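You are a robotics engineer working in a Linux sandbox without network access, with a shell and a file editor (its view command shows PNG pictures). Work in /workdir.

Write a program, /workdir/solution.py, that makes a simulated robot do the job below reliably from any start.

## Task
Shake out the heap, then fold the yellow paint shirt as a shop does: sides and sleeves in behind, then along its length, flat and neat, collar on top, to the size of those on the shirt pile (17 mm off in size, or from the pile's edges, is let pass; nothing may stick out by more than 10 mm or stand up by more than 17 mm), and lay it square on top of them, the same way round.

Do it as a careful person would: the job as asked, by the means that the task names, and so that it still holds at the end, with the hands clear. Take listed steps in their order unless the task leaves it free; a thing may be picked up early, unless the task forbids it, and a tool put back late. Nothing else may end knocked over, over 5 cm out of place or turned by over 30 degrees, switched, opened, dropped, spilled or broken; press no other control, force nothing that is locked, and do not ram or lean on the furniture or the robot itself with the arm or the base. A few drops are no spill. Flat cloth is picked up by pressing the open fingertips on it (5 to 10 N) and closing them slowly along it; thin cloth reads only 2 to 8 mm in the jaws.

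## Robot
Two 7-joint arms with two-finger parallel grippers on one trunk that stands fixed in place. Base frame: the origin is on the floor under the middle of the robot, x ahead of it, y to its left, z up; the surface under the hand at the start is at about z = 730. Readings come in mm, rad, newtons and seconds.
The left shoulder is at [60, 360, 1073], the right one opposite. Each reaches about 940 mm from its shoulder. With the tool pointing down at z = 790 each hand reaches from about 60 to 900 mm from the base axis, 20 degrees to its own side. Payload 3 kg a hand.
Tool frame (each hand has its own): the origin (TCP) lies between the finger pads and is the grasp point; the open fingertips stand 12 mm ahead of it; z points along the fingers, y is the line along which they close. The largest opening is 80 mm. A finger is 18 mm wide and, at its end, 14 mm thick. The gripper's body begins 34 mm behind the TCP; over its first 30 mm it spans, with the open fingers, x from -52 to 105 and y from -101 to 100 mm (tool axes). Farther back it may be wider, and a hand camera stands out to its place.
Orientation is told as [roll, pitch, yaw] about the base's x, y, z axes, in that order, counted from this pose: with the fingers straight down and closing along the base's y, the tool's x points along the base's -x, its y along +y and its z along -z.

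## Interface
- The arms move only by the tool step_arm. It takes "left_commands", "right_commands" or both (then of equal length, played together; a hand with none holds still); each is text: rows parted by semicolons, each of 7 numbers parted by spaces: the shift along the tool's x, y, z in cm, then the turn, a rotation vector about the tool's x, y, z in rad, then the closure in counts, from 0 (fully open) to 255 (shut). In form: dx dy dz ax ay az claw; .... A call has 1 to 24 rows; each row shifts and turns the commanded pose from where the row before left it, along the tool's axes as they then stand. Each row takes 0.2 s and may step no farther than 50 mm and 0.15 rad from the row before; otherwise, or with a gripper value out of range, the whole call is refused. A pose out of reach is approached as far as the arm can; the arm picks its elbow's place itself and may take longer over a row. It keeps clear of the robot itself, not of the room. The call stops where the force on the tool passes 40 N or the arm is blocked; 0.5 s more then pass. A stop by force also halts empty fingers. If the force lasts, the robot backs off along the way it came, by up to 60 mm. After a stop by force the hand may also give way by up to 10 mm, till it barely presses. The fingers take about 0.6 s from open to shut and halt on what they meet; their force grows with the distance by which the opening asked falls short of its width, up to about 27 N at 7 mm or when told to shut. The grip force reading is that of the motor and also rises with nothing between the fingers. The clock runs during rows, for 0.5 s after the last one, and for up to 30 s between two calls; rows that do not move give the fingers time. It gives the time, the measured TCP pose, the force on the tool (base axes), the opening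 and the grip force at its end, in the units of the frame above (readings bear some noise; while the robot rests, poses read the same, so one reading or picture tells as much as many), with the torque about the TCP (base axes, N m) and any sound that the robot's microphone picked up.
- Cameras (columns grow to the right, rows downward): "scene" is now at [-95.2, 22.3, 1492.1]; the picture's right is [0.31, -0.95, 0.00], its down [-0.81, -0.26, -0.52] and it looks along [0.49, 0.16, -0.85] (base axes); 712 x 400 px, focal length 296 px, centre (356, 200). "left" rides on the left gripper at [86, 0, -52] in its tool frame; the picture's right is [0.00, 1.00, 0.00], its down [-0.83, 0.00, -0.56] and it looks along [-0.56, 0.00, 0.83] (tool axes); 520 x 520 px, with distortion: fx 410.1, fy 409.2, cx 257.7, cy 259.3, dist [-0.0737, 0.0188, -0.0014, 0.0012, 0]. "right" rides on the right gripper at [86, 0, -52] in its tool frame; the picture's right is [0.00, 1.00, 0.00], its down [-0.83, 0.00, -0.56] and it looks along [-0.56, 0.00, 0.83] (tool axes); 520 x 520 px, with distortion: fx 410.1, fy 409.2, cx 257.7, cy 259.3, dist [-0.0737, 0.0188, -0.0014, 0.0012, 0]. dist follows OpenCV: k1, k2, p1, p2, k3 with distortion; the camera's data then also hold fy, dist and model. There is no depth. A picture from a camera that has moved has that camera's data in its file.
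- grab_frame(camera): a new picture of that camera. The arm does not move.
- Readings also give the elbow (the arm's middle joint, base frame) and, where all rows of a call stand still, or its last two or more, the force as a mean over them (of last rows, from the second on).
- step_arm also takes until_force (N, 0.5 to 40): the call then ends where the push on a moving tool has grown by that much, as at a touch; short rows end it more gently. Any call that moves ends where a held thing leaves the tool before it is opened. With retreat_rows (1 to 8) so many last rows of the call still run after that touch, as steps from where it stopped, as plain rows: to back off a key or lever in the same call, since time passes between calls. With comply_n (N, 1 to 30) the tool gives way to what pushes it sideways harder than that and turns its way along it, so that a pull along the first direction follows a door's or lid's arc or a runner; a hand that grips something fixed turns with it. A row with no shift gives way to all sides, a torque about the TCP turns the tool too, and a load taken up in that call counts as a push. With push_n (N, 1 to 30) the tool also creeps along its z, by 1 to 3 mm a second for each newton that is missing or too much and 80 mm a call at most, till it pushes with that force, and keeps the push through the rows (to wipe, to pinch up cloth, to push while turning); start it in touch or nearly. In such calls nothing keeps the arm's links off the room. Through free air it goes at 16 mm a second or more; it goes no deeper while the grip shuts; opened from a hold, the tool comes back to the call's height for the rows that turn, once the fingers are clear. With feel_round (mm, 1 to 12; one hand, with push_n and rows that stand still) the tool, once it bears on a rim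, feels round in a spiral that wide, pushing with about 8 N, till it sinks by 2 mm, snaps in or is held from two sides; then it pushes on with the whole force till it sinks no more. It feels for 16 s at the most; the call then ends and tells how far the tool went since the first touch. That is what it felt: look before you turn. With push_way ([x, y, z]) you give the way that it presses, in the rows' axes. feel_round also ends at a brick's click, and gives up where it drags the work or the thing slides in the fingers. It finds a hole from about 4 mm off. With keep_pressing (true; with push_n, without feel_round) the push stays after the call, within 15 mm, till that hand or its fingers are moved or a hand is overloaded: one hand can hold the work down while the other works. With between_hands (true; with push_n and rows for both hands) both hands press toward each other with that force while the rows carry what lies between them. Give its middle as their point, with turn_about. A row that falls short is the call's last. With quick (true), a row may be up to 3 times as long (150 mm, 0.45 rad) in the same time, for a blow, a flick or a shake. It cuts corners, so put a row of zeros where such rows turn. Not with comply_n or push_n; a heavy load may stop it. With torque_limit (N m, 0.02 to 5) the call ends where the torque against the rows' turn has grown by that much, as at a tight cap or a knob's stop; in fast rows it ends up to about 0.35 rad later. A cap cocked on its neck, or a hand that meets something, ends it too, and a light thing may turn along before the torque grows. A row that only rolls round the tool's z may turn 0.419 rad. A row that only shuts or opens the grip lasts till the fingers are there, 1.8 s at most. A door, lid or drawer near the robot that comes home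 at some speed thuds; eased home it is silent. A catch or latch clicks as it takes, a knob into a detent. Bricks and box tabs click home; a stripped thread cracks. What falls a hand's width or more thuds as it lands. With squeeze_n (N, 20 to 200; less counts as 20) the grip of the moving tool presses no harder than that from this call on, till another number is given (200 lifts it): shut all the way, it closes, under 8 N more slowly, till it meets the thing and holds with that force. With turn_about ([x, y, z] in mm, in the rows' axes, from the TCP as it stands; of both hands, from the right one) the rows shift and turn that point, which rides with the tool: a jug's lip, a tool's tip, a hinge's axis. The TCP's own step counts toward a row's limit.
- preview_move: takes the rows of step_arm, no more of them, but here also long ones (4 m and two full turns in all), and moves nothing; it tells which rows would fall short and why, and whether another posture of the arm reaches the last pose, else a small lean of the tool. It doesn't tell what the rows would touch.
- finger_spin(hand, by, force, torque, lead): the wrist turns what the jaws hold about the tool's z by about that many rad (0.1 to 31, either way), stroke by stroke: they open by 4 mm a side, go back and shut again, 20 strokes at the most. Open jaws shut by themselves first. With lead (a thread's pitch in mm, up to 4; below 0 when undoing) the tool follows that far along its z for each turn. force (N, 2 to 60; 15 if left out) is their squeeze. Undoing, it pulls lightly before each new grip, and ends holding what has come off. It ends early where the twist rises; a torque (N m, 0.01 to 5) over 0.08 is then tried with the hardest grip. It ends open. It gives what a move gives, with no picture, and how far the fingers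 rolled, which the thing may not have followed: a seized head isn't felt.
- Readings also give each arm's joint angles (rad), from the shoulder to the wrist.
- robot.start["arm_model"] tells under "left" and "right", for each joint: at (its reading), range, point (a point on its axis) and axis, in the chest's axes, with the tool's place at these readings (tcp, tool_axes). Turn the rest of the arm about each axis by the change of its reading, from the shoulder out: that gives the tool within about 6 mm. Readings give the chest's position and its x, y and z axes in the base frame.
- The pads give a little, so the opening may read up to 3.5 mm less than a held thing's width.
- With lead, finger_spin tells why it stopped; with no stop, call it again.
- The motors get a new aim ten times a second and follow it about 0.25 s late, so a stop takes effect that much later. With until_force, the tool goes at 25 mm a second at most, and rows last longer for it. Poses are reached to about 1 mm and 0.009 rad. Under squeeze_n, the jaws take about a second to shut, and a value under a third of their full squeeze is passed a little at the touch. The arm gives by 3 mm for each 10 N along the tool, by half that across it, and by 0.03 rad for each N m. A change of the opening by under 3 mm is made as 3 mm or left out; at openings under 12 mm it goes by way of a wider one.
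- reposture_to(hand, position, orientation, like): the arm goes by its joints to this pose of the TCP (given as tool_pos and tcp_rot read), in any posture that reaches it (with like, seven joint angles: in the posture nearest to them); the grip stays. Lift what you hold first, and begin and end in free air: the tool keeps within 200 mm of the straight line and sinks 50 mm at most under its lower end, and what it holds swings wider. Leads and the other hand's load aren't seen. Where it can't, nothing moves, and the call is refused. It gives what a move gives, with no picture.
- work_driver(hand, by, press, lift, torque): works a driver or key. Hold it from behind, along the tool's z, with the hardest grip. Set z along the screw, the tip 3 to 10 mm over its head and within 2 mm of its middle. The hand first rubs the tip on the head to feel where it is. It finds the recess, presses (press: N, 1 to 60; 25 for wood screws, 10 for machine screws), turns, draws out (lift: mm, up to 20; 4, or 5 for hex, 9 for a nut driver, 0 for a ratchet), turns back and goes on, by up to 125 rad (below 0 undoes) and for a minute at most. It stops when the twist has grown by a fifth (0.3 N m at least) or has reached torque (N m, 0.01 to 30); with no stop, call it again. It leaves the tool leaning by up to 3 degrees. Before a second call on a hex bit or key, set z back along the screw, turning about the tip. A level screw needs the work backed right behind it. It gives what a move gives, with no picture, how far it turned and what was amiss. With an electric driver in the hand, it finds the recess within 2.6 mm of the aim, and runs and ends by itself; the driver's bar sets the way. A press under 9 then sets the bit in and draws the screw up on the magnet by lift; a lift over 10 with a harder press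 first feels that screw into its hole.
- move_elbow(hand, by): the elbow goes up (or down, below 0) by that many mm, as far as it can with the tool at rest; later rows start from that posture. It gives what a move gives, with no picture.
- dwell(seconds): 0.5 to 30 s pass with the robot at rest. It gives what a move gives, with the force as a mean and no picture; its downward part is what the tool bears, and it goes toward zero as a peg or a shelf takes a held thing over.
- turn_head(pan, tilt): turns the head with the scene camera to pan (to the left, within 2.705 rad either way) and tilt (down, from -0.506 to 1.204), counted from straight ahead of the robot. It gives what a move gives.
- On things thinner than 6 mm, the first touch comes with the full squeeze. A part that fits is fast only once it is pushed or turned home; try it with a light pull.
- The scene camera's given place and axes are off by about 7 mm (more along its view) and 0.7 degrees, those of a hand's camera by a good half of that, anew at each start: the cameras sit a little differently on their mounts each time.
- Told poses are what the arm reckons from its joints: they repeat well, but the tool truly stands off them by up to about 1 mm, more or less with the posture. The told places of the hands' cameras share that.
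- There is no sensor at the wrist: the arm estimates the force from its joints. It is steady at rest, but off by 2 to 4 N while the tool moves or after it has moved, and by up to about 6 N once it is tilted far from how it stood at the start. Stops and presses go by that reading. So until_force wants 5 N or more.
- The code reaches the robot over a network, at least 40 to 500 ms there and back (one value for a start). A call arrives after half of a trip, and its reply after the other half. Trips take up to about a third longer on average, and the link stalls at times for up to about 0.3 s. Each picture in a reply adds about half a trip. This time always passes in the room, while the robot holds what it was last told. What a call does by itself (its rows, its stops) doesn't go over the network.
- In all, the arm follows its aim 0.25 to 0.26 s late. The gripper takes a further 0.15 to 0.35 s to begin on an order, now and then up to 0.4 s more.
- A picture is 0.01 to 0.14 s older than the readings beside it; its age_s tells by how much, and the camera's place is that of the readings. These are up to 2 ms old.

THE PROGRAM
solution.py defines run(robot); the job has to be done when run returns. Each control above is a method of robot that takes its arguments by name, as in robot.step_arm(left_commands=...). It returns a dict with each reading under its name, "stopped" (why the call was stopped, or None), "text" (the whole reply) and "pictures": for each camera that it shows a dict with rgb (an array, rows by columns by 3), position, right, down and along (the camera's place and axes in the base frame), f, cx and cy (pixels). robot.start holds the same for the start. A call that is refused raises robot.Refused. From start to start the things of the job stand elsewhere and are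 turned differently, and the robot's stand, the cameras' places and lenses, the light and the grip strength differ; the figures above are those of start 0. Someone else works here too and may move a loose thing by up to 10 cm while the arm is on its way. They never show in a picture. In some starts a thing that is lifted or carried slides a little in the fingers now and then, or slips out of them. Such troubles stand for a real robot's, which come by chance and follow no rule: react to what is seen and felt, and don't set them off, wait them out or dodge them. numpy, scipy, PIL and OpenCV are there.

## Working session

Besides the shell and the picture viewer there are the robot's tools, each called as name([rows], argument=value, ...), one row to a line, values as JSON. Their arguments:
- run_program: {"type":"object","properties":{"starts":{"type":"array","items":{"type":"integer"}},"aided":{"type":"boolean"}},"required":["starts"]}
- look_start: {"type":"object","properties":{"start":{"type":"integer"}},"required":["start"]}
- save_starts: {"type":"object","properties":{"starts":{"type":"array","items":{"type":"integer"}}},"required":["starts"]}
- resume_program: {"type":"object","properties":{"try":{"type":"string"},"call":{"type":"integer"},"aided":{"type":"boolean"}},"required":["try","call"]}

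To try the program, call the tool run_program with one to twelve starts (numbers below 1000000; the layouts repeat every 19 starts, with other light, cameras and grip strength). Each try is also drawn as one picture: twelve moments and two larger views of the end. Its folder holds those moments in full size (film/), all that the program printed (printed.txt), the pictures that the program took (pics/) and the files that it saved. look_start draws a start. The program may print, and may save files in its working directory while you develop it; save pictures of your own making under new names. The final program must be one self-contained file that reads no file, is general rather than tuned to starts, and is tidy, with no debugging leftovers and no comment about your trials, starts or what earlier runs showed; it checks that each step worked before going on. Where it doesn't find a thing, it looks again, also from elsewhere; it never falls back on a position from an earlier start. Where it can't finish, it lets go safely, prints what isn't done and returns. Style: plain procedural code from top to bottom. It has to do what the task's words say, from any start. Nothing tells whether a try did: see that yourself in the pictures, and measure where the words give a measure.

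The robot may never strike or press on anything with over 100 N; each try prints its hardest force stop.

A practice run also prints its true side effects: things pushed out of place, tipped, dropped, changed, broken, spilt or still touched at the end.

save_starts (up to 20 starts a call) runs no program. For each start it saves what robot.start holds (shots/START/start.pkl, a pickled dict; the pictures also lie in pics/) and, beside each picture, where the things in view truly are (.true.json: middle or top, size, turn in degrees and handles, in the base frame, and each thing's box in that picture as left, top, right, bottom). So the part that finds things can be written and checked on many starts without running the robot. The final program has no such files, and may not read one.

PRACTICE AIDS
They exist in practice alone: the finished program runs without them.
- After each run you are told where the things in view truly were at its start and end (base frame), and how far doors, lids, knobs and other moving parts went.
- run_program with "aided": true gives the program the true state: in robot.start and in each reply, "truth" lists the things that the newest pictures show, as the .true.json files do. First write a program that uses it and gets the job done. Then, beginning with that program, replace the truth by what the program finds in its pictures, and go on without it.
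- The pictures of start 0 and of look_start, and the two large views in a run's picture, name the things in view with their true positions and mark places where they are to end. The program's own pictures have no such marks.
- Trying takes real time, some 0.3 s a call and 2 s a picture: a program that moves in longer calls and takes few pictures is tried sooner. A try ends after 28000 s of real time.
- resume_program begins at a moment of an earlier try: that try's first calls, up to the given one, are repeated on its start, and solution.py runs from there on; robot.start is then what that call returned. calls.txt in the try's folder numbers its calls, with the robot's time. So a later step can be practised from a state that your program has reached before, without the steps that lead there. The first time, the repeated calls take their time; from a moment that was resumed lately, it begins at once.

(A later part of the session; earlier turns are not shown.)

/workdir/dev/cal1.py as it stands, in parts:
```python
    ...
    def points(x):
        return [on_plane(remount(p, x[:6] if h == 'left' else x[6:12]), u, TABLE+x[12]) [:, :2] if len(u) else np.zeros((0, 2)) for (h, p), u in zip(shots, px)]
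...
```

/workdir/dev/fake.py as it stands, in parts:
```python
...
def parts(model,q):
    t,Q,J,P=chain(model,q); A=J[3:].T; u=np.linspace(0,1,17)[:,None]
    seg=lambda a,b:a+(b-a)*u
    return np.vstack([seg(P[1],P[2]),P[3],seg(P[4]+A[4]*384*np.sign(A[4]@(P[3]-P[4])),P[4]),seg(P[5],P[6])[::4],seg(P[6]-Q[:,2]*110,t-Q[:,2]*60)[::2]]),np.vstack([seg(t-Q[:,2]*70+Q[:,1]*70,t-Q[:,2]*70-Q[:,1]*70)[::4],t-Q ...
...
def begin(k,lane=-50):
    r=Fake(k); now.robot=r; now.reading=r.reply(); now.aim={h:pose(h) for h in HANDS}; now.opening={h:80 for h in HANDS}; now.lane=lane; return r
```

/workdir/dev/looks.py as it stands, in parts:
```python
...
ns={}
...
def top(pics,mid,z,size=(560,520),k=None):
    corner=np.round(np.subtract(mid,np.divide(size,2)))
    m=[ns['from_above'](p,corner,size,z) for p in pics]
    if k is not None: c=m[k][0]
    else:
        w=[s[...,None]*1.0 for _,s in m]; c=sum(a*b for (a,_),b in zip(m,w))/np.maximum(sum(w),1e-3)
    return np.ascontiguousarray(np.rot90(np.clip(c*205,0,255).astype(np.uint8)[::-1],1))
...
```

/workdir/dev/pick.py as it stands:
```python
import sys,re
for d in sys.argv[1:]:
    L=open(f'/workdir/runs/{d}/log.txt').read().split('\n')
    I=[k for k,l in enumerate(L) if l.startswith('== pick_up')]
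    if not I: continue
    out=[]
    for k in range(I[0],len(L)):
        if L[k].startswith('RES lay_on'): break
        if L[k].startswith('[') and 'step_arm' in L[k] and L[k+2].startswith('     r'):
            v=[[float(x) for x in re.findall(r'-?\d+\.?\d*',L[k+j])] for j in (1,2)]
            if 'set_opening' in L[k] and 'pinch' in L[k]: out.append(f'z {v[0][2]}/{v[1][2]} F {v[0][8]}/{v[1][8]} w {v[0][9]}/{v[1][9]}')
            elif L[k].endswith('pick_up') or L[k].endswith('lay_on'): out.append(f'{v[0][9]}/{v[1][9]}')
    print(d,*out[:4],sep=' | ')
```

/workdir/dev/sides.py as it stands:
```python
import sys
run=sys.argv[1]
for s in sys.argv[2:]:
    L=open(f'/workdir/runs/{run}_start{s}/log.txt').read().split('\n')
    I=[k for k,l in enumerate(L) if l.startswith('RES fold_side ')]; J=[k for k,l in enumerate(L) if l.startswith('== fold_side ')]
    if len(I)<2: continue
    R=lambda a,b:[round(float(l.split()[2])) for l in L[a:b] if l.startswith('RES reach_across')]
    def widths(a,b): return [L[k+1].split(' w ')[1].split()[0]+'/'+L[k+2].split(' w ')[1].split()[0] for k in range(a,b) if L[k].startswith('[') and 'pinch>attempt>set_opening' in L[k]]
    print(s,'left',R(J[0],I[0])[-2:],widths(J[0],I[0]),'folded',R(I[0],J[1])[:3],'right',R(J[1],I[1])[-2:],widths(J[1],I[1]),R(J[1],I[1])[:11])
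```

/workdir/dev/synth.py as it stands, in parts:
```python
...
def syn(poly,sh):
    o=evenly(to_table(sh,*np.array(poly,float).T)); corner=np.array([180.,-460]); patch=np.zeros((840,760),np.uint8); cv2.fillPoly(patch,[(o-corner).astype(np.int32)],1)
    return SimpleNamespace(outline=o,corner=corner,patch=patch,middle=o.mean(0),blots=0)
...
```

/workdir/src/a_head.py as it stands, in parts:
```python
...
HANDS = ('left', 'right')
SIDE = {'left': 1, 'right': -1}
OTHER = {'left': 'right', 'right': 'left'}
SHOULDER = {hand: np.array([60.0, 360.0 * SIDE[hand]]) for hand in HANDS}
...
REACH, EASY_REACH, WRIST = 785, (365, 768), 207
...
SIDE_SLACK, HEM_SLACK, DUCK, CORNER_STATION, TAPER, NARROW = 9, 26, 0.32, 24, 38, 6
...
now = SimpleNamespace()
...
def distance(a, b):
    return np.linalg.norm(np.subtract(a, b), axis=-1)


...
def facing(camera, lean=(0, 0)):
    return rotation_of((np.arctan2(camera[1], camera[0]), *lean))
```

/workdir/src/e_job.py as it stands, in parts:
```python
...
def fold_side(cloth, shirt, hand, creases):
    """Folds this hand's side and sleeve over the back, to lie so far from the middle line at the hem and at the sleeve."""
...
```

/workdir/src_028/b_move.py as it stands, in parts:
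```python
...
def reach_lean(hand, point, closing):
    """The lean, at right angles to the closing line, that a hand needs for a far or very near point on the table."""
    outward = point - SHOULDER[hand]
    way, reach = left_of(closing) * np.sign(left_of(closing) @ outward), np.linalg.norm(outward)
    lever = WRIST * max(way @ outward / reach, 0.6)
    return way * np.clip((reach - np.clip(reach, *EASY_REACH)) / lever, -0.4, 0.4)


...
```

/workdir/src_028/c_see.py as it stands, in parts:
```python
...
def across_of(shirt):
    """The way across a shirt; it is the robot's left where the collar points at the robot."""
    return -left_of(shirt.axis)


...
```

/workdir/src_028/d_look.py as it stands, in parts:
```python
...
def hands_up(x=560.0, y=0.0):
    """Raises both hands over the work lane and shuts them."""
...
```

```bash
cd /workdir && python dev/flaps.py 029 6 11 13 1 7 18 3 5 16 2>&1 | cut -c1-220; python dev/sides.py 029 0 6 11 13 1 7 8 18 3 5 15 16 | cut -c1-90; cat dev/stage.py | head -30
```

```text
6  71/-65 77/-76 79/-79 82/-81 hem 27,-20 | 78/-79 83/-82 hem -9,-11 u 80,68 | 79/-72 82/-88 78/-99 hem 6,-21 u 59,82
11  73/-67 83/-77 85/-82 87/-87 hem 17,-13 | 84/-81 84/-88 hem -18,-29 u 87,82 | 83/-78 89/-89 91/-97 hem 19,-26 u 78,85
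13  70/-62 82/-81 83/-85 81/-85 hem 4,-24 | 84/-83 85/-87 hem -8,-33 u 89,82 | 78/-82 86/-84 96/-92 hem 16,-51 u 70,72
1  64/-73 78/-80 84/-82 86/-86 hem 10,-22 | 85/-80 87/-86 hem -13,-45 u 92,82 | 87/-75 89/-83 95/-92 hem 13,-27 u 76,79
7  79/-66 87/-82 86/-86 87/-86 hem 6,-15 | 87/-87 88/-90 hem 9,-37 u 98,92 | 83/-90 91/-92 97/-101 hem 16,-68 u 88,77
18  80/-58 87/-79 90/-85 90/-89 hem 5,-0 | 86/-81 87/-92 hem -0,-35 u 91,76 | 79/-80 89/-89 93/-103 hem 27,-43 u 79,82
3  71/-68 80/-84 82/-85 85/-85 hem 7,-13 | 86/-82 86/-86 hem 25,-10 u 95,93 | 85/-79 89/-84 90/-89 hem 35,-23 u 75,83
5  72/-58 83/-81 85/-86 86/-89 hem 15,-8 | 88/-83 82/-86 hem 12,-6 u 85,89 | 76/-82 81/-87 81/-95 hem 6,-6 u 48,71
16  62/-74 73/-82 79/-83 84/-84 hem 9,-24 | 77/-77 83/-85 hem 18,-10 u 98,96 | 79/-72 85/-85 86/-94 hem 22,-32 u 87,87
6 left [160, 242] ['2.4/2.4'] folded [81, 91, 148] right [148, 235] ['2.4/2.4'] [222, 225,
11 left [160, 247] ['2.5/2.5'] folded [77, 88, 150] right [150, 234] ['2.5/2.1'] [222, 225
13 left [162, 245] ['2.2/2.4'] folded [76, 92, 143] right [143, 239] ['2.2/2.2'] [229, 233
1 left [157, 240] ['2.2/2.5'] folded [79, 94, 149] right [149, 237] ['2.2/2.2'] [222, 226,
7 left [160, 248] ['2.3/3.0'] folded [78, 90, 146] right [146, 231] ['2.3/2.0'] [213, 216,
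18 left [161, 242] ['2.2/2.5'] folded [76, 92, 143] right [143, 232] ['2.8/2.2'] [217, 221
3 left [162, 240] ['2.3/2.5'] folded [79, 93, 144] right [144, 239] ['2.7/2.5'] [224, 228,
5 left [154, 188] ['2.3/3.0', '2.7/3.0', '3.4/3.4', '3.2/3.4', '3.2/3.2', '3.4/3.0', '3.2/
16 left [160, 246] ['2.2/2.2'] folded [81, 93, 145] right [145, 238] ['2.5/2.2'] [225, 229
"""usage: stage.py out run scale which starts... ; which = comma list of log stage names; top view of the last picture taken in each"""
import sys,re
exec(open('/workdir/dev/looks.py').read().split("if __name__")[0])
out,run,scale,which=sys.argv[1],sys.argv[2],float(sys.argv[3]),sys.argv[4].split(','); cols=[]
for s in sys.argv[5:]:
    d=f'/workdir/runs/{run}_start{s}'; last=None; got={}
    for l in open(d+'/log.txt'):
        if l.startswith('KEEP'): last=f'{d}/{int(l.split()[1]):02d}_{l.split()[2]}.pkl'
        if l.startswith('RES ') and l.split()[1] in which: got.setdefault(l.split()[1],[]).append(last)
    col=[]
    for w in which:
        size={'inspect':(330,300),'fold_length':(330,300),'fold_sides':(500,300)}.get(w,(500,560))
        if w not in got: im=np.zeros((size[0],size[1],3),np.uint8)
        else:
            D=pickle.load(open(got[w][0],'rb'))
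            if w=='inspect': im=top(D[0],D[2],D[3],size,k=1)
            else: c=ns['map_cloth'](D[0],D[2],D[3]); im=top(D[0],(c.outline.min(0)+c.outline.max(0))/2,D[3],size,k=0)
        im=cv2.resize(im,None,fx=scale,fy=scale,interpolation=cv2.INTER_AREA); cv2.putText(im,s,(3,14),0,0.5,(255,0,0),1); col.append(im)
    W=max(c.shape[1] for c in col); cols.append(np.vstack([np.pad(c,((0,0),(0,W-c.shape[1]),(0,0))) for c in col]))
Image.fromarray(np.hstack(cols)).save(out)
```

```bash
cd /workdir && for s in 0 8 15 5; do n=$(grep -n "SETBACK fold_side a move" runs/029_start$s/log.txt | head -1 | cut -d: -f1); echo "-- $s"; sed -n "$((n-7)),$((n-1))p" runs/029_start$s/log.txt | grep -v " T top" | cut -c1-330; done; grep -l "out of reach" runs/029_start*/log.txt; grep -c "out of reach" runs/029_start*/log.txt runs/028_start*/log.txt | tr '\n' ' ' | sed 's#runs/##g; s#/log.txt##g'
```

```text
-- 0
[99] t=173.4 real=778 step_arm  fold_first_side>fold_side>turn_over
     l [728.3, -42.9, 773.7] aim [729.1 -45.6 763.5] F [-0.8, -0.5, 0.2] w 2.4 q [ 0.3  1.2  0.6  1.  -1.1  1.1 -2.1] ey 219.0
     r [466.4, -38.6, 796.4] aim [466.5 -45.  776.8] F [0.6, 1.8, 2.0] w 2.7 q [-0.7  1.2  1.1  2.3 -1.5  0.5 -1.8] ey -508.9
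     ! left hand out of reach, approached as far as the arm can: row 8 (row 8: the arm would meet the other arm; short by 11.0 mm and 0.0 rad)
     ! right hand out of reach, approached as far as the arm can: row 8 (row 8: the arm would meet the other arm; short by 21.0 mm and 0.017 rad)
-- 8
[82] t=144.5 real=606 step_arm  fold_first_side>fold_side>turn_over
     l [728.8, -20.7, 800.8] aim [728.4 -45.1 763.5] F [1.8, 1.2, -2.0] w 2.3 q [ 0.4  1.1  0.3  1.2 -0.7  1.  -2.2] ey 216.8
     r [439.0, -25.3, 846.8] aim [441.  -68.9 776.8] F [-0.2, 0.8, 2.0] w 3.4 q [-0.8  1.   1.2  2.4 -1.4  0.6 -1.6] ey -498.9
     ! left hand out of reach, approached as far as the arm can: row 8 (row 8: the arm would meet the other arm; short by 12.0 mm and 0.035 rad)
     ! right hand out of reach, approached as far as the arm can: row 8 (row 8: the arm would meet the other arm; short by 24.0 mm and 0.035 rad)
-- 15
[82] t=160.1 real=614 step_arm  fold_first_side>fold_side>turn_over
     l [737.4, -18.3, 796.6] aim [737.  -38.5 763.6] F [-0.3, 0.8, 0.7] w 3.0 q [ 0.2  1.2  0.6  1.1 -1.1  1.1 -2.1] ey 243.9
     r [440.0, -27.1, 846.1] aim [440.3 -70.3 776.8] F [-2.1, 1.2, 0.0] w 3.0 q [-0.8  1.   1.2  2.4 -1.4  0.6 -1.6] ey -499.8
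     ! left hand out of reach, approached as far as the arm can: row 8 (row 8: the arm would meet the other arm; short by 9.0 mm and 0.017 rad)
     ! right hand out of reach, approached as far as the arm can: row 8 (row 8: the arm would meet the other arm; short by 24.0 mm and 0.035 rad)
-- 5
     r [426.6, 182.1, 746.6] aim [426.8 183.2 743.7] F [-0.9, -2.8, 8.4] w 3.0 q [ 0.2  1.2  1.   1.8 -1.6  1.  -1.3] ey -236.1
[82] t=142.3 real=624 step_arm  fold_first_side>fold_side>turn_over
     l [730.0, -15.7, 806.9] aim [730.  -49.1 763.7] F [1.8, 1.2, -1.1] w 2.1 q [ 0.1  1.2  0.7  1.2 -1.2  1.1 -2. ] ey 263.0
     r [435.7, -16.1, 858.6] aim [438.5 -78.4 776.8] F [-0.5, 1.2, 2.2] w 3.0 q [-0.7  1.   1.3  2.4 -1.4  0.6 -1.6] ey -488.0
     ! right hand out of reach, approached as far as the arm can: row 7 (row 7: the arm would meet the other arm; short by 11.0 mm and 0.017 rad)
runs/029_start0/log.txt
runs/029_start15/log.txt
runs/029_start5/log.txt
runs/029_start8/log.txt
029_start0:5 029_start1:0 029_start11:0 029_start13:0 029_start15:8 029_start16:0 029_start18:0 029_start3:0 029_start5:4 029_start6:0 029_start7:0 029_start8:5 028_start0:0 028_start1:0 028_start11:0 028_start13:0 028_start15:0 028_start16:8 028_start18:0 028_start3:0 028_start5:0 028_start6:0 028_start7:0 028_start8:0 
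```

```bash
cd /workdir && sed -n 1,60p dev/looks.py | cut -c1-240
```

```text
"""usage: looks.py out run starts... : one row of top views per start"""
import pickle,glob,sys,cv2,numpy as np
from PIL import Image
ns={}
exec(''.join(open(f).read() for f in sorted(glob.glob('/workdir/src/[a-e]_*.py'))),ns)
def top(pics,mid,z,size=(560,520),k=None):
    corner=np.round(np.subtract(mid,np.divide(size,2)))
    m=[ns['from_above'](p,corner,size,z) for p in pics]
    if k is not None: c=m[k][0]
    else:
        w=[s[...,None]*1.0 for _,s in m]; c=sum(a*b for (a,_),b in zip(m,w))/np.maximum(sum(w),1e-3)
    return np.ascontiguousarray(np.rot90(np.clip(c*205,0,255).astype(np.uint8)[::-1],1))
if __name__=='__main__':
    out,run,scale,first=sys.argv[1],sys.argv[2],float(sys.argv[3]),int(sys.argv[4]); rows=[]
    for s in sys.argv[5:]:
        row=[]
        fs=sorted(glob.glob(f'/workdir/runs/{run}_start{s}/[0-9]*.pkl'))
        for f in fs[first:]:
            d=pickle.load(open(f,'rb'))
            if 'look' in f:
                c=ns['map_cloth'](d[0],d[2],d[3]); im=top(d[0],c.middle if c else d[2],733,k=0)
            else: im=top(d[0],d[2],775,k=0)
            im=cv2.resize(im,None,fx=scale,fy=scale,interpolation=cv2.INTER_AREA)
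            cv2.putText(im,f'{s}:{f[-11:-4]}',(3,14),0,0.5,(0,0,255),1); row.append(im)
        if row: rows.append(np.hstack(row))
    W=max(r.shape[1] for r in rows)
    Image.fromarray(np.vstack([np.pad(r,((0,0),(0,W-r.shape[1]),(0,0))) for r in rows])).save(out)
```

```bash
cd /workdir && cat > dev/rounds.py <<'EOF'
"""usage: rounds.py out run scale starts... : the looks of spread_out after the first setback, with what was done"""
import sys,re
exec(open('/workdir/dev/looks.py').read().split("if __name__")[0])
out,run,scale=sys.argv[1],sys.argv[2],float(sys.argv[3]); rows=[]
for s in sys.argv[4:]:
    d=f'/workdir/runs/{run}_start{s}'; on=False; tiles=[]; last=None; sc=None; fit=''
    for l in open(d+'/log.txt'):
        if l.startswith('SETBACK'): on=True
        if l.startswith('KEEP'): last=f'{d}/{int(l.split()[1]):02d}_{l.split()[2]}.pkl'; fit=''
        if l.startswith('RES straight_edges'): m=re.search(r"'score': (-?[0-9.]+)",l); sc=float(m.group(1)) if m else -9
        if l.startswith('RES fit_body'): fit=' '.join(re.findall(r"'(?:miss|worst)': ([0-9.]+)",l))
        if on and l.startswith(('== shake_and_lay','== turn_round','== draw_out')):
            D=pickle.load(open(last,'rb')); c=ns['map_cloth'](D[0],D[2],D[3]); im=top(D[0],c.middle,733,(560,560),k=0)
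            im=cv2.resize(im,None,fx=scale,fy=scale,interpolation=cv2.INTER_AREA)
            cv2.putText(im,f"{s}:{last[-11:-9]} {'R' if 'turn' in l else 'OK' if 'draw' in l else 'T' if sc<-1 else 'H'} {sc} {fit}",(3,14),0,0.45,(0,0,255),1); tiles.append(im)
    tiles=tiles[:12]
    for k in range(0,len(tiles),6): rows.append(np.hstack(tiles[k:k+6]))
W=max(r.shape[1] for r in rows)
Image.fromarray(np.vstack([np.pad(r,((0,0),(0,W-r.shape[1]),(0,0))) for r in rows])).save(out)
EOF
python dev/rounds.py /tmp/r1.png 029 0.45 0 8; python dev/rounds.py /tmp/r2.png 029 0.45 15 5
```

```text
(no output)
```

View /tmp/r1.png

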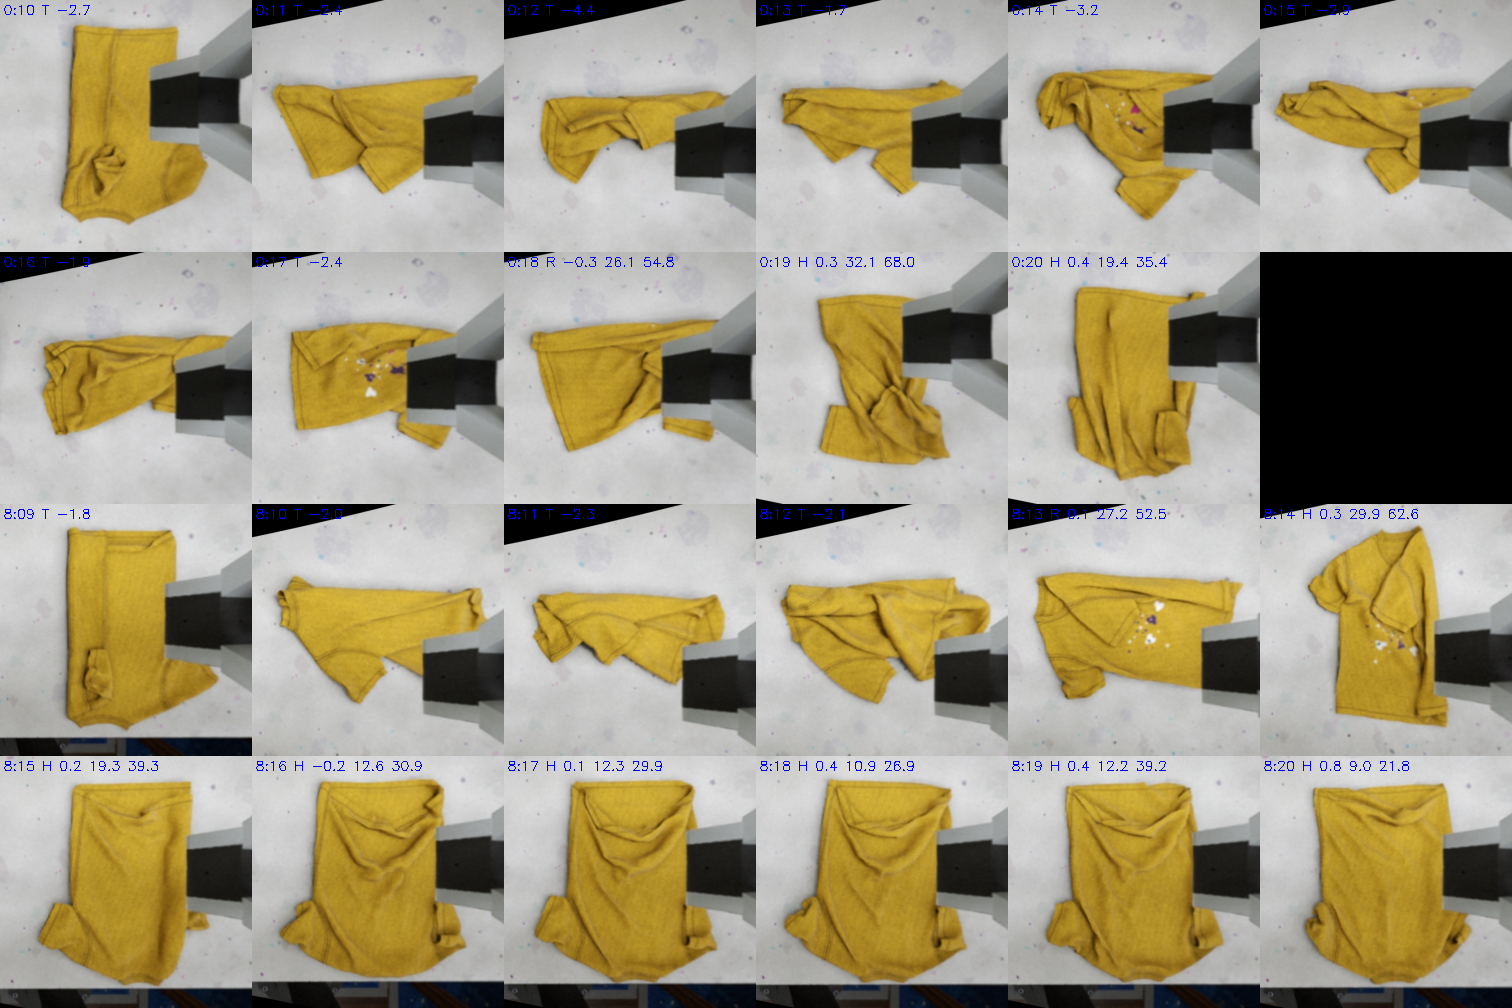

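View /tmp/r2.png

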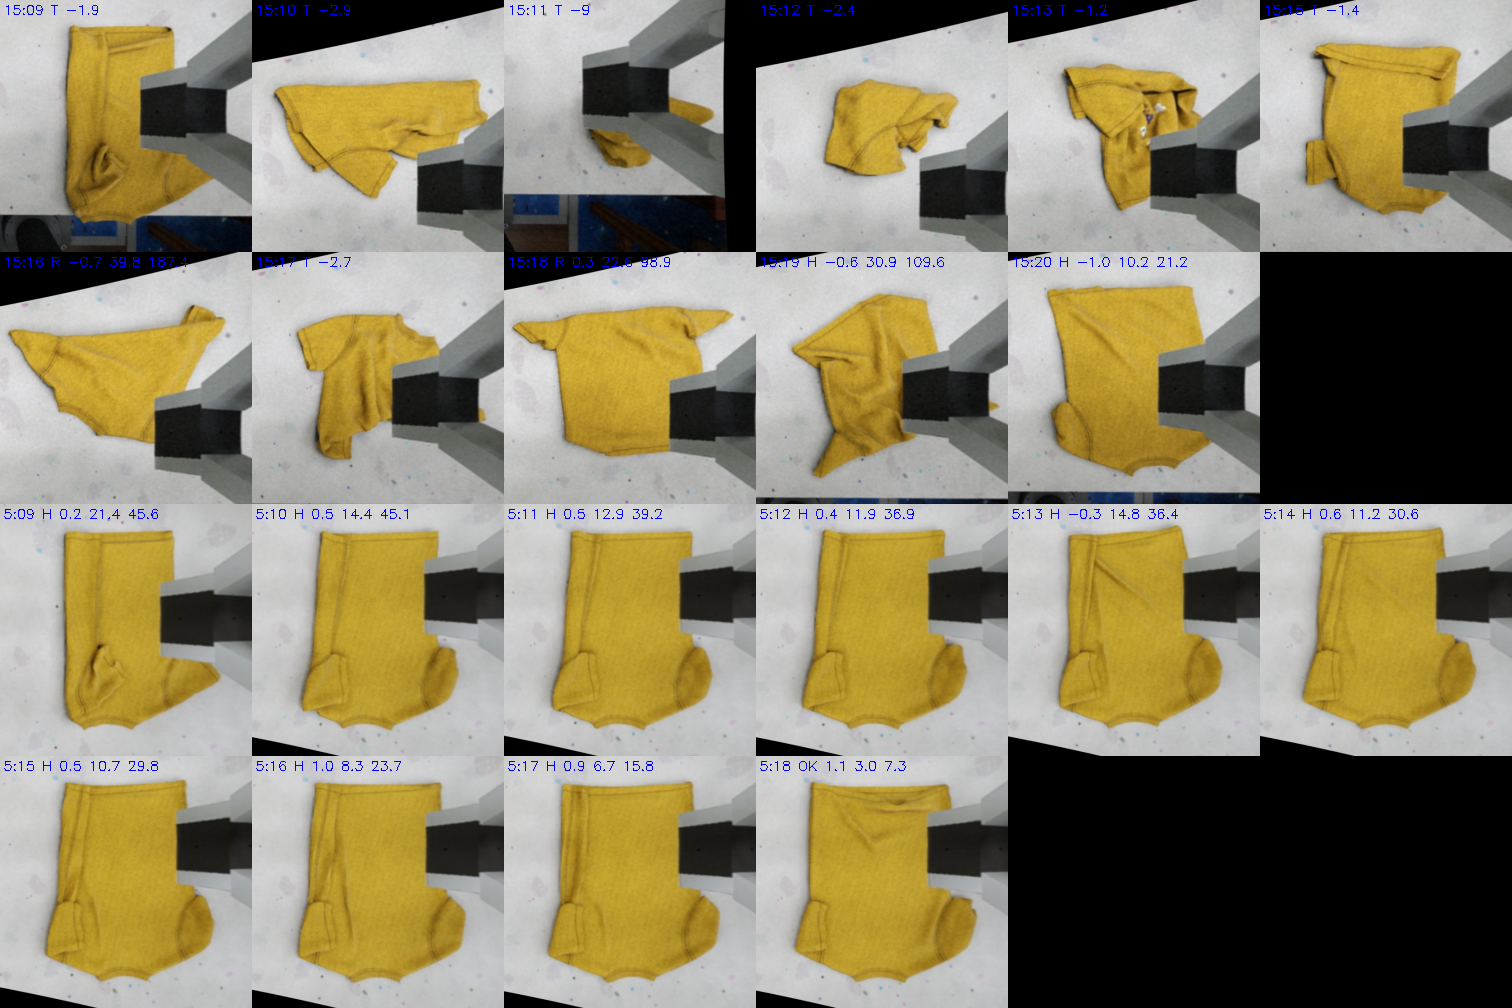

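```bash
cd /workdir && cat dev/t4.py | cut -c1-260; ls dev | tr '\n' ' '; grep -n "def gap\|def seg\|'G\|G{" -A6 dev/fake.py | cut -c1-240 | head -60
```

```text
import sys
for f in ('src/a_head.py','src/b_move.py','src/c_see.py','src/d_look.py','src/e_job.py','dev/fake.py','dev/synth.py'): exec(open(f).read())
np.set_printoptions(precision=1,suppress=True,linewidth=250)
FR={15:360,3:310,8:310,13:310,16:310,1:260,6:260,18:260}
picture_from=lambda *a:None

def one(k,lane,verbose):
    global dbg
    r=begin(k,-40); r.verbose=verbose; marks=[]
    def dbg(*a):
        if a[0]=='==': marks.append((a[1],len(r.trace)))
        if verbose: print(*a)
    dbg('==','cal')
    for height, span, heading, lean in ((320, 420, 2.97, 0.0), (190, 400, 1.57, 0.1), (270, 330, 0.57, 0.2)):
        cameras = {hand: np.array([np.cos(heading), side * np.sin(heading)]) for hand, side in SIDE.items()}
        move({hand: (at_height((620, side * span / 2 - 50), height), facing(cameras[hand], lean * cameras[hand])) for hand, side in SIDE.items()})
    hands_up(); now.lane=lane; dbg('==','pile'); pile_pictures(np.array(PILES[k][:2],float)); hands_up()
    route=dry_job(k,FR.get(k,210)-10)
    marks.append(('',len(r.trace))); out=''
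    for (n,a),(_,b) in zip(marks,marks[1:]):
        T=r.trace[a:b] or [('',0,0,9,999)]; e=max(t[1] for t in T); ey=max([t[2] for t in T if t[0]=='left']+[0]); m=min(t[3] for t in T)
        g=min(t[4] for t in T); o=(f'G{g:.0f} ' if g<175 else '')+(f'ERR{e:.0f} ' if e>3 else '')+(f'EY{ey:.0f} ' if ey>400 else '')+(f'M{m:.2f}' if m<0.12 else '')
        if o: out+=f' {n}:'+o
    print(k,lane,f't{r.t:.0f}',out,route,flush=True)
if len(sys.argv)>1: one(int(sys.argv[1]),float(sys.argv[2]),True)
else:
    for k in range(int(__import__('os').environ['PAR']),19,2): one(k,{1:-30,11:-30}.get(k,-50),False)
cal0.py cal1.py dry.py e1.py e2.py e3.py e4.py elb.py fake.py final.py fk.sh flaps.py guard.py hmap.py ids.py kin0.py last.py lib0.py lib1.py lib2.py logtail.py looks.py mk.sh mkres.py mont.py name.py p1.py pen.py pick.py pushx.py pushy.py r24.py rep.sh res17.py res24.py res8.py rounds.py seq.py sides.py snaps.py stage.py synth.py t.py t4.py v16.py v17.py v28.py v8.py vis0.py x1.py x2.py x3.py x4.py x5.py x6.py x7.py 21:def gap(M,ql,qr):
22-    (a,ha),(b,hb)=parts(M['left'],ql),parts(M['right'],qr); d=lambda x,y:np.linalg.norm(x[:,None]-y,axis=2).min()
23-    return min(d(a,b),d(a,hb),d(ha,b),d(ha,hb)+70)
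24-class Fake:
25-    class Refused(Exception): pass
26-    def __init__(s,k):
27-        s.start=pickle.load(open(f'/workdir/shots/{k}/start.pkl','rb'))
```

```bash
cd /workdir && sed -n 1,23p dev/fake.py | cut -c1-260; python - <<'EOF'
import re,glob,pickle,numpy as np
for f in ('src/a_head.py','src/b_move.py','dev/fake.py'): exec(open(f).read())
M=pickle.load(open('shots/0/start.pkl','rb'))['arm_model']
def G(ql,qr):
    (a,ha),(b,hb)=parts(M['left'],ql),parts(M['right'],qr); d=lambda x,y:np.linalg.norm(x[:,None]-y,axis=2).min()
    return [round(v) for v in (d(a,b),d(a,hb),d(ha,b),d(ha,hb)+70)]
for run in ('029','028'):
  for d in sorted(glob.glob(f'runs/{run}_start*')):
    L=open(d+'/log.txt').read().split('\n'); out=[]
    for k,l in enumerate(L):
        if l.startswith('[') and 'fold_side>turn_over' in l:
            q=[np.array(re.search(r'q \[(.*?)\]',L[k+j]).group(1).split(),float) for j in (1,2)]
            out.append((G(*q),'STOP' if 'out of reach' in L[k+3] else '', [round(float(re.search(r'\[(.*?)\]',L[k+j]).group(1).split()[i])) for j in (1,2) for i in (0,1)]))
    print(d[5:],out[0],out[1][0] if len(out)>1 else '')
EOF
```

```text
import pickle
def chain(model, q):
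    R, t = np.eye(3), np.array([0, 0, 1073.0]); P, A = [], []
    for p, a, d in zip(model['point'], model['axis'], np.asarray(q)-model['at']):
        P.append(R@p+t); A.append(R@a); T = turn(np.asarray(a)*d)
        t = t+R@(p-T@p); R = R@T
    P, A = np.array(P), np.array(A); tcp = R@model['tcp']+t
    return tcp, R@np.array(model['tool_axes']).T, np.vstack([np.cross(A, tcp-P).T/1000, A.T]), P
def ik(model,q,p,R,n=8):
    q=np.array(q,float); lim=np.array(model['range'])
    for _ in range(n):
        t,Q,J,P=chain(model,q); e=np.concatenate([(p-t)/1000,Rotation.from_matrix(R@Q.T).as_rotvec()])
        if np.linalg.norm(e)<2e-4: break
        dq=J.T@np.linalg.solve(J@J.T+1e-4*np.eye(6),e); dq*=min(1,0.15/abs(dq).max()); q=np.clip(q+dq,lim[:,0],lim[:,1])
    t,Q,J,P=chain(model,q)
    return q,np.linalg.norm(p-t),Rotation.from_matrix(R@Q.T).magnitude(),P
def parts(model,q):
    t,Q,J,P=chain(model,q); A=J[3:].T; u=np.linspace(0,1,17)[:,None]
    seg=lambda a,b:a+(b-a)*u
    return np.vstack([seg(P[1],P[2]),P[3],seg(P[4]+A[4]*384*np.sign(A[4]@(P[3]-P[4])),P[4]),seg(P[5],P[6])[::4],seg(P[6]-Q[:,2]*110,t-Q[:,2]*60)[::2]]),np.vstack([seg(t-Q[:,2]*70+Q[:,1]*70,t-Q[:,2]*70-Q[:,1]*70)[::4],t-Q[:,2]*60+Q[:,0]*86])
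def gap(M,ql,qr):
    (a,ha),(b,hb)=parts(M['left'],ql),parts(M['right'],qr); d=lambda x,y:np.linalg.norm(x[:,None]-y,axis=2).min()
    return min(d(a,b),d(a,hb),d(ha,b),d(ha,hb)+70)Traceback (most recent call last):
  File "<stdin>", line 13, in <module>
ValueError: could not convert string to float: '728.3,'
```

```bash
cd /workdir && cat > dev/gaps.py <<'EOF'
import re,glob,pickle,sys,numpy as np
for f in ('src/a_head.py','src/b_move.py','dev/fake.py'): exec(open(f).read())
M=pickle.load(open('shots/0/start.pkl','rb'))['arm_model']
def G(ql,qr):
    (a,ha),(b,hb)=parts(M['left'],ql),parts(M['right'],qr); d=lambda x,y:np.linalg.norm(x[:,None]-y,axis=2).min()
    return [round(v) for v in (d(a,b),d(a,hb),d(ha,b),d(ha,hb)+70)]
for run in sys.argv[1:]:
  for d in sorted(glob.glob(f'runs/{run}_start*')):
    L=open(d+'/log.txt').read().split('\n'); out=[]
    for k,l in enumerate(L):
        if l.startswith('[') and 'fold_side>turn_over' in l:
            q=[np.array(re.search(r'q \[(.*?)\]',L[k+j]).group(1).split(),float) for j in (1,2)]
            out.append((G(*q),'STOP' if 'out of reach' in L[k+3] else '', [round(float(re.search(r'\[(.*?)\]',L[k+j]).group(1).split(',')[i])) for j in (1,2) for i in (0,1)],L[k+1].split()[-1]))
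    print(d[5:],*out[0],out[1][0] if len(out)>1 else '')
EOF
python dev/gaps.py 029 028
```

```text
029_start0 [195, 172, 267, 255] STOP [728, -43, 466, -39] 219.0 
029_start1 [185, 133, 240, 224]  [727, -24, 440, -44] 200.2 [234, 292, 187, 276]
029_start11 [220, 179, 296, 280]  [729, -26, 436, -50] 199.0 [249, 308, 210, 292]
029_start13 [217, 162, 262, 246]  [730, -47, 439, -70] 190.2 [271, 269, 195, 257]
029_start15 [228, 169, 279, 268] STOP [737, -18, 440, -27] 243.9 
029_start16 [202, 142, 260, 246]  [730, -46, 437, -72] 190.9 [249, 300, 206, 284]
029_start18 [224, 186, 279, 264]  [731, -46, 440, -68] 191.0 [271, 276, 200, 265]
029_start3 [228, 181, 279, 264]  [728, -46, 446, -61] 190.9 [310, 343, 258, 327]
029_start5 [223, 149, 311, 303] STOP [730, -16, 436, -16] 263.0 [163, 148, 249, 234]
029_start6 [228, 181, 279, 264]  [728, -47, 440, -66] 191.2 [215, 257, 156, 243]
029_start7 [228, 181, 279, 264]  [727, -42, 436, -69] 192.0 [248, 327, 179, 318]
029_start8 [186, 125, 241, 233] STOP [729, -21, 439, -25] 216.8 
028_start0 [207, 146, 239, 225]  [729, -2, 455, -54] 211.8 [301, 337, 244, 321]
028_start1 [245, 185, 273, 259]  [732, 6, 451, -40] 213.0 [227, 251, 153, 238]
028_start11 [273, 226, 326, 310]  [732, 21, 437, -55] 220.1 [280, 286, 205, 274]
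028_start13 [258, 205, 285, 269]  [729, -2, 442, -78] 215.0 [294, 291, 230, 280]
028_start15 [279, 221, 310, 296]  [736, -19, 447, -77] 202.9 [249, 300, 206, 284]
028_start16 [254, 198, 282, 267]  [731, -16, 434, -72] 206.1 [249, 300, 206, 284]
028_start18 [261, 219, 301, 287]  [731, -9, 444, -77] 210.1 [308, 306, 247, 293]
028_start3 [261, 205, 286, 270]  [730, -20, 438, -74] 203.1 [249, 300, 206, 284]
028_start5 [232, 171, 280, 267]  [734, -18, 469, -77] 202.0 [221, 253, 150, 245]
028_start6 [261, 205, 279, 263]  [730, 2, 434, -73] 216.1 [286, 289, 216, 273]
028_start7 [236, 182, 295, 279]  [730, -12, 452, -69] 210.0 [301, 333, 244, 317]
028_start8 [261, 205, 286, 270]  [729, -10, 436, -77] 208.9 [301, 346, 249, 331]
```

```bash
cd /workdir && cat > dev/t5.py <<'EOF'
import sys
for f in ('src/a_head.py','src/b_move.py','src/c_see.py','src/d_look.py','src/e_job.py','dev/fake.py','dev/synth.py'): exec(open(f).read())
picture_from=lambda *a:None; check_unmoved=lambda *a:None; check_hold=lambda *a:None; dbg=lambda *a:None
L=[(0,160),(255,160),(270,205),(318,245),(360,205),(430,55)]; R=[(u,-v) for u,v in L[::-1]]
def trial(tag):
    out=[]
    for tip,dy in ((318,0),(295,0),(318,-15)):
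        r=begin(0,-50); r.verbose=False; now.lane=-50; now.front=200; hands_up()
        LL=[(0,160),(255,160),(270,205),(tip,245),(360,205),(430,55)]; RR=[(u,-v) for u,v in LL[::-1]]
        sh=SimpleNamespace(hem=np.array([755.,-50+dy]),axis=np.array([-1.,0])); c=syn(LL+RR,sh)
        for hand in HANDS:
            a=len(r.trace); fold_side(c,sh,hand,np.array([68,87]) if hand=='left' else np.array([56,80])); T=r.trace[a:]; g=[t[4] for t in T]
            out.append(f'{hand[0]}G{min(g):.0f}@{int(np.argmin(g))}/{len(g)} e{max(t[1] for t in T):.0f} m{min(t[3] for t in T):.2f}'); hands_up()
    print(tag,*out,flush=True)
_in=in_file
def make(duck0,flip):
    def in_file(shirt, far_hand, points, leans=(0, 0)):
        outward, near_hand = SIDE[far_hand] * across_of(shirt), OTHER[far_hand]
        far_lean = reach_lean(far_hand, points[0] - leans[0] * WRIST * outward, outward)
        duck = DUCK * np.clip((distance(points[1], SHOULDER[near_hand]) - 520) / 100, duck0, 1)
        return {far_hand: (points[0], facing(-shirt.axis, far_lean + leans[0] * outward)),
                near_hand: (points[1], facing(shirt.axis*(1 if flip else -1), -duck * shirt.axis + leans[1] * outward))}
    return in_file
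if sys.argv[1]=='0':
    SIDE_OVERRUN=np.array([-12,-14]); trial('old')
    SIDE_OVERRUN=np.array([10,-14]); trial('new')
    SIDE_LEAN=(0.15,0.45); trial('lean.15')
    SIDE_LEAN=(0.15,0.55); trial('lean.15/.55')
else:
    in_file=make(0.7,False); trial('duck.7')
    SIDE_LEAN=(0.15,0.45); trial('duck.7 lean.15')
    SIDE_LEAN=(0.3,0.45); in_file=make(0,True); trial('flip')
EOF
(python dev/t5.py 0 > /tmp/p0 2>&1 & python dev/t5.py 1 > /tmp/p1 2>&1; wait); cat /tmp/p0 /tmp/p1
```

```text
old lG155@9/16 e0 m0.48 rG179@9/16 e0 m0.34 lG143@9/16 e0 m0.48 rG168@9/16 e0 m0.34 lG151@9/16 e0 m0.47 rG179@9/16 e0 m0.36
new lG148@9/16 e0 m0.46 rG181@9/16 e0 m0.33 lG135@9/16 e0 m0.46 rG171@9/16 e0 m0.33 lG142@9/16 e0 m0.44 rG183@9/16 e0 m0.33
lean.15 lG161@9/16 e0 m0.48 rG183@9/16 e0 m0.33 lG148@9/16 e0 m0.48 rG172@9/16 e0 m0.33 lG157@9/16 e0 m0.47 rG182@9/16 e0 m0.35
lean.15/.55 lG163@9/16 e0 m0.48 rG183@9/16 e0 m0.33 lG150@9/16 e0 m0.48 rG173@9/16 e0 m0.33 lG159@9/16 e0 m0.47 rG183@9/16 e0 m0.29
duck.7 lG154@9/16 e0 m0.43 rG183@9/16 e0 m0.14 lG142@9/16 e0 m0.45 rG172@9/16 e0 m0.20 lG148@9/16 e0 m0.41 rG184@9/16 e0 m0.16
duck.7 lean.15 lG165@9/16 e0 m0.43 rG184@9/16 e0 m0.14 lG153@9/16 e0 m0.45 rG173@9/16 e0 m0.20 lG162@9/16 e0 m0.41 rG183@9/16 e0 m0.16
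flip lG182@15/20 e0 m0.23 rG216@3/20 e0 m0.33 lG172@15/20 e0 m0.26 rG205@3/20 e0 m0.33 lG175@15/20 e0 m0.21 rG212@3/20 e0 m0.33
```

```bash
cd /workdir && python dev/stage.py /tmp/s1.png 029 0.55 fold_sides,fold_length 6 11 13 1 7 18 3 5 16 && python dev/final.py /tmp/f1.png 029 end 6 11 13 1 7 18 3 5 16 | cut -c1-200; for s in 6 11 13 1 7 18 3 5 16; do echo "$s $(grep '^RES inspect' runs/029_start$s/log.txt | cut -c13-50 | tr '\n' ' ')"; done
```

```text
6  over c/f/l/r [ -2.   3. -16.  12.] box 229x177 -7deg w [155. 170. 177.] top 804.0 teal [ 2. -1.]
11  over c/f/l/r [-10.   9.  -1.   0.] box 223x190 2deg w [160. 184. 188.] top 803.0 teal [ 0. -3.]
13  over c/f/l/r [ 8.  3. -7.  6.] box 234x186 4deg w [161. 176. 185.] top 802.0 teal [-4. -5.]
1  over c/f/l/r [ 5. -5. -1. -2.] box 229x186 -0deg w [161. 175. 186.] top 802.0 teal [-4. -8.]
7  over c/f/l/r [ 2. -1. -3. 11.] box 230x197 4deg w [173. 186. 197.] top 804.0 teal [-2. -8.]
18  over c/f/l/r [  6.  -5. -10.  11.] box 227x191 -3deg w [161. 180. 190.] top 801.0 teal [ -1. -12.]
3  over c/f/l/r [-6.  6. -2. -5.] box 228x182 0deg w [166. 178. 172.] top 802.0 teal [-5. -7.]
5  over c/f/l/r [  6.   2. -13.   3.] box 236x178 -4deg w [164. 171. 178.] top 807.0 teal [ -1. -11.]
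16  over c/f/l/r [-5. -2. -9.  5.] box 220x181 -5deg w [156. 174. 182.] top 804.0 teal [ 1. -1.]
6 [  1.    0.5 -13.4   5.7] [  4.2  -1.9 -12.6   6.1] [  4.   -1.8 -12.4   4.7] 
11 [-8.7  5.7 -2.9  2.5] [-4.4  5.  -1.4  0.2] [-4.7  5.1 -1.7  0.5] 
13 [ 7.2  2.3 -0.7 -1. ] [12.6  2.8  0.8 -0.8] [12.6  2.8  0.6 -0.6] 
1 [ 2.1 -3.8 -1.7 -0.6] [ 4.2 -4.4 -1.9 -2.4] [ 4.5 -4.2 -1.8 -2.3] 
7 [-0.8 -1.1  1.7  7.2] [ 3.5 -0.   3.8  3.5] [3.7 0.2 3.6 3. ] 
18 [ 6.1 -7.7 -2.8 10. ] [ 6.4 -6.3 -2.7  9.9] [ 7.6 -6.3 -0.4  0.1] 
3 [-4.4  3.7 -5.  -4. ] [-2.4  4.9 -2.5 -4.7] [-2.3  4.1 -2.1 -5.6] 
5 [  4.7   0.6 -12.6   2.1] [ 8.   0.4 -9.6  0.8] [ 7.2  0.3 -9.8  0.1] 
16 [ -0.   -2.1 -10.1   3.9] [ 1.2 -3.  -8.4  5.1] [ 0.5 -3.2 -7.5  1.5] 
```

View /tmp/s1.png

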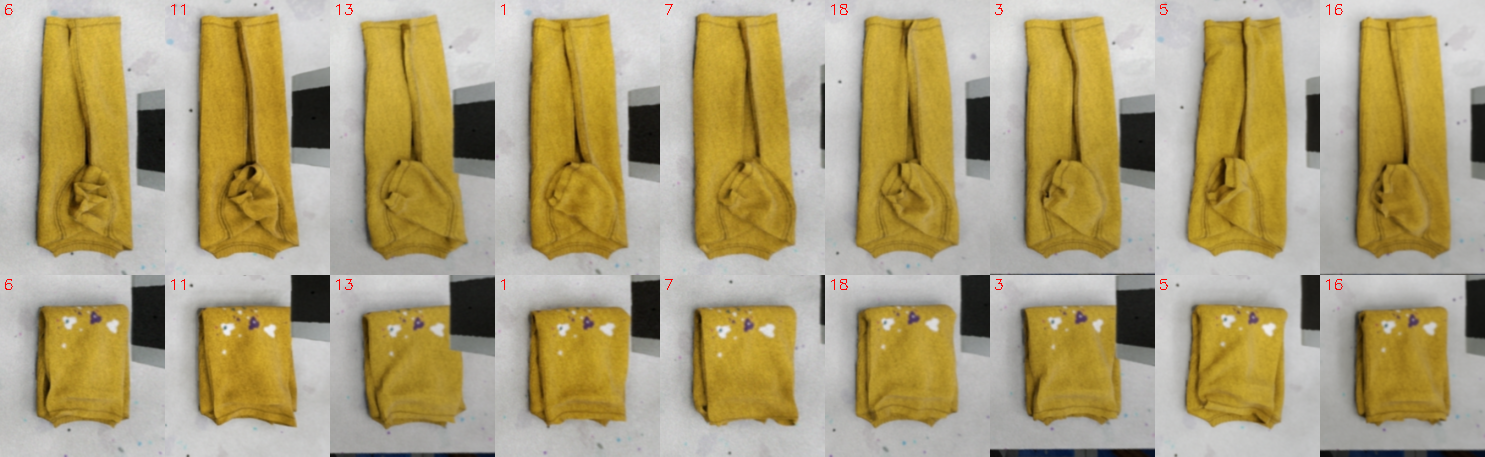

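View /tmp/f1.png

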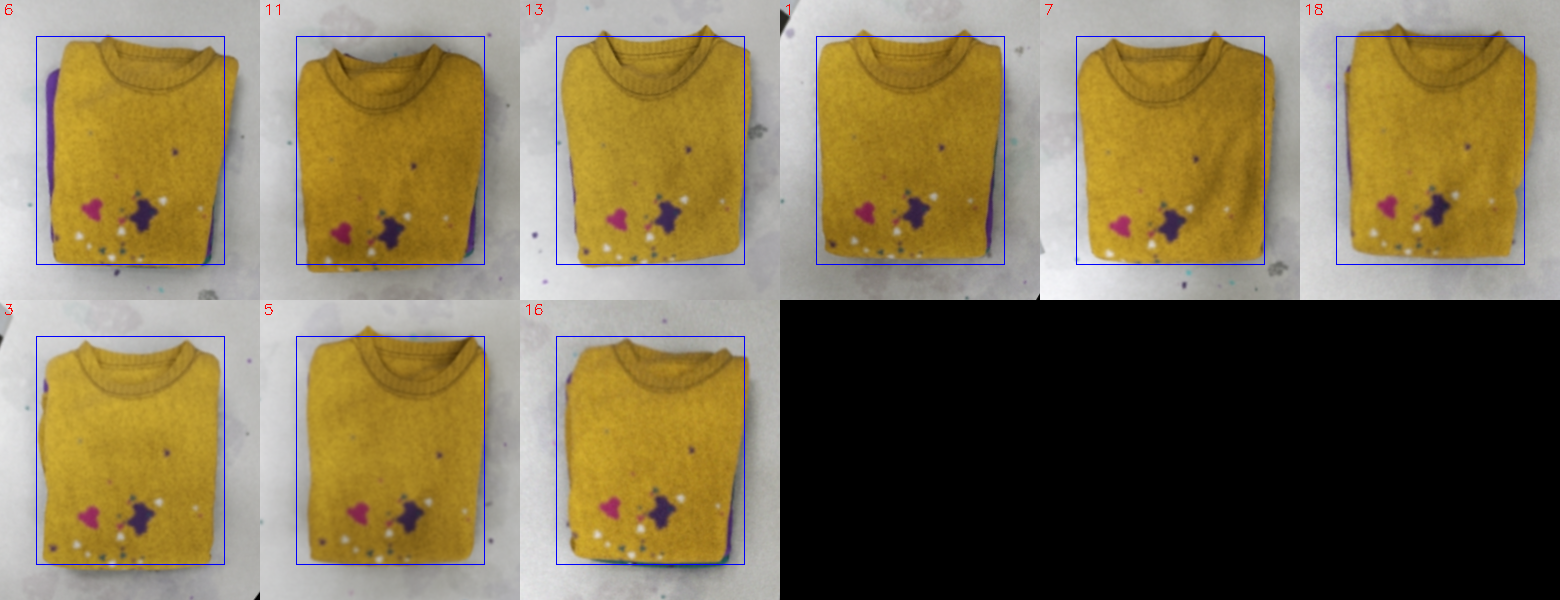

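```bash
cd /workdir && python dev/seq.py /tmp/q1.png 029_start18 029_start6 029_start7 | cut -c1-200; python dev/pick.py 029_start6 029_start11 029_start13 029_start1 029_start7 029_start18 029_start3 029_start5 029_start16 | cut -c1-200
```

```text
029_start18 inspect over c/f/l/r [ 5. -9. -1.  9.] box 225x197 top 806.0 pile [598.0, -269.0] -83.0
029_start18 inspect over c/f/l/r [ 5. -7. -1.  9.] box 227x197 top 801.0 pile [598.0, -269.0] -83.0
029_start18 inspect over c/f/l/r [ 6. -7. -0. -1.] box 228x188 top 801.0 pile [598.0, -268.0] -83.0
029_start18 track_pile over c/f/l/r [ 7. -7.  1. -1.] box 229x188 top 801.0 pile [598.0, -268.0] -83.0
029_start18 track_pile over c/f/l/r [  6.  -5. -10.  11.] box 227x191 top 801.0 pile [605.0, -472.0] -101.0
029_start6 inspect over c/f/l/r [ -1.   3. -13.   7.] box 228x179 top 809.0 pile [617.0, -247.0] -84.0
029_start6 inspect over c/f/l/r [  2.   1. -12.   7.] box 231x180 top 804.0 pile [617.0, -247.0] -84.0
029_start6 inspect over c/f/l/r [  2.   1. -12.   6.] box 232x178 top 804.0 pile [617.0, -247.0] -84.0
029_start6 track_pile over c/f/l/r [  2.   0. -12.   6.] box 232x178 top 804.0 pile [617.0, -247.0] -84.0
029_start6 track_pile over c/f/l/r [ -2.   3. -16.  12.] box 229x177 top 804.0 pile [733.0, -497.0] -81.0
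029_start7 inspect over c/f/l/r [-1. -0.  4.  7.] box 225x199 top 807.0 pile [586.0, -257.0] -84.0
029_start7 inspect over c/f/l/r [2. 1. 5. 4.] box 229x197 top 803.0 pile [586.0, -257.0] -84.0
029_start7 inspect over c/f/l/r [3. 1. 5. 3.] box 230x196 top 803.0 pile [586.0, -257.0] -84.0
029_start7 track_pile over c/f/l/r [2. 1. 6. 4.] box 229x197 top 803.0 pile [586.0, -257.0] -84.0
029_start7 track_pile over c/f/l/r [ 2. -1. -3. 11.] box 230x197 top 804.0 pile [701.0, -531.0] -105.0
029_start6 | z 750.7/748.8 F 6.2/7.4 w 4.3/5.0 | 4.1/5.0 | 4.1/4.8 | 4.1/5.0
029_start11 | z 751.0/749.2 F 9.5/5.8 w 6.7/5.5 | 6.5/5.2 | 6.5/5.2 | 6.5/5.2
029_start13 | z 750.5/751.5 F 7.4/10.9 w 5.5/5.5 | 5.4/5.2 | 5.2/5.2 | 5.4/5.2
029_start1 | z 751.4/749.1 F 6.1/5.0 w 5.0/5.6 | 4.7/5.3 | 4.7/5.3 | 4.7/5.3
029_start7 | z 751.7/751.8 F 6.0/7.9 w 7.3/6.6 | 6.9/5.9 | 6.6/5.9 | 6.9/5.9
029_start18 | z 751.9/749.0 F 8.9/7.8 w 5.3/4.5 | 4.9/4.3 | 4.9/4.2 | 4.9/4.2
029_start3 | z 752.0/749.9 F 8.4/9.3 w 7.2/6.1 | 6.7/5.9 | 6.5/5.9 | 6.7/5.9
029_start5 | z 750.3/750.3 F 8.8/7.3 w 7.0/8.0 | 6.1/7.6 | 6.1/7.4 | 6.1/7.6
029_start16 | z 750.8/749.5 F 6.6/4.8 w 4.3/5.0 | 4.0/5.0 | 4.0/5.0 | 4.0/5.0
```

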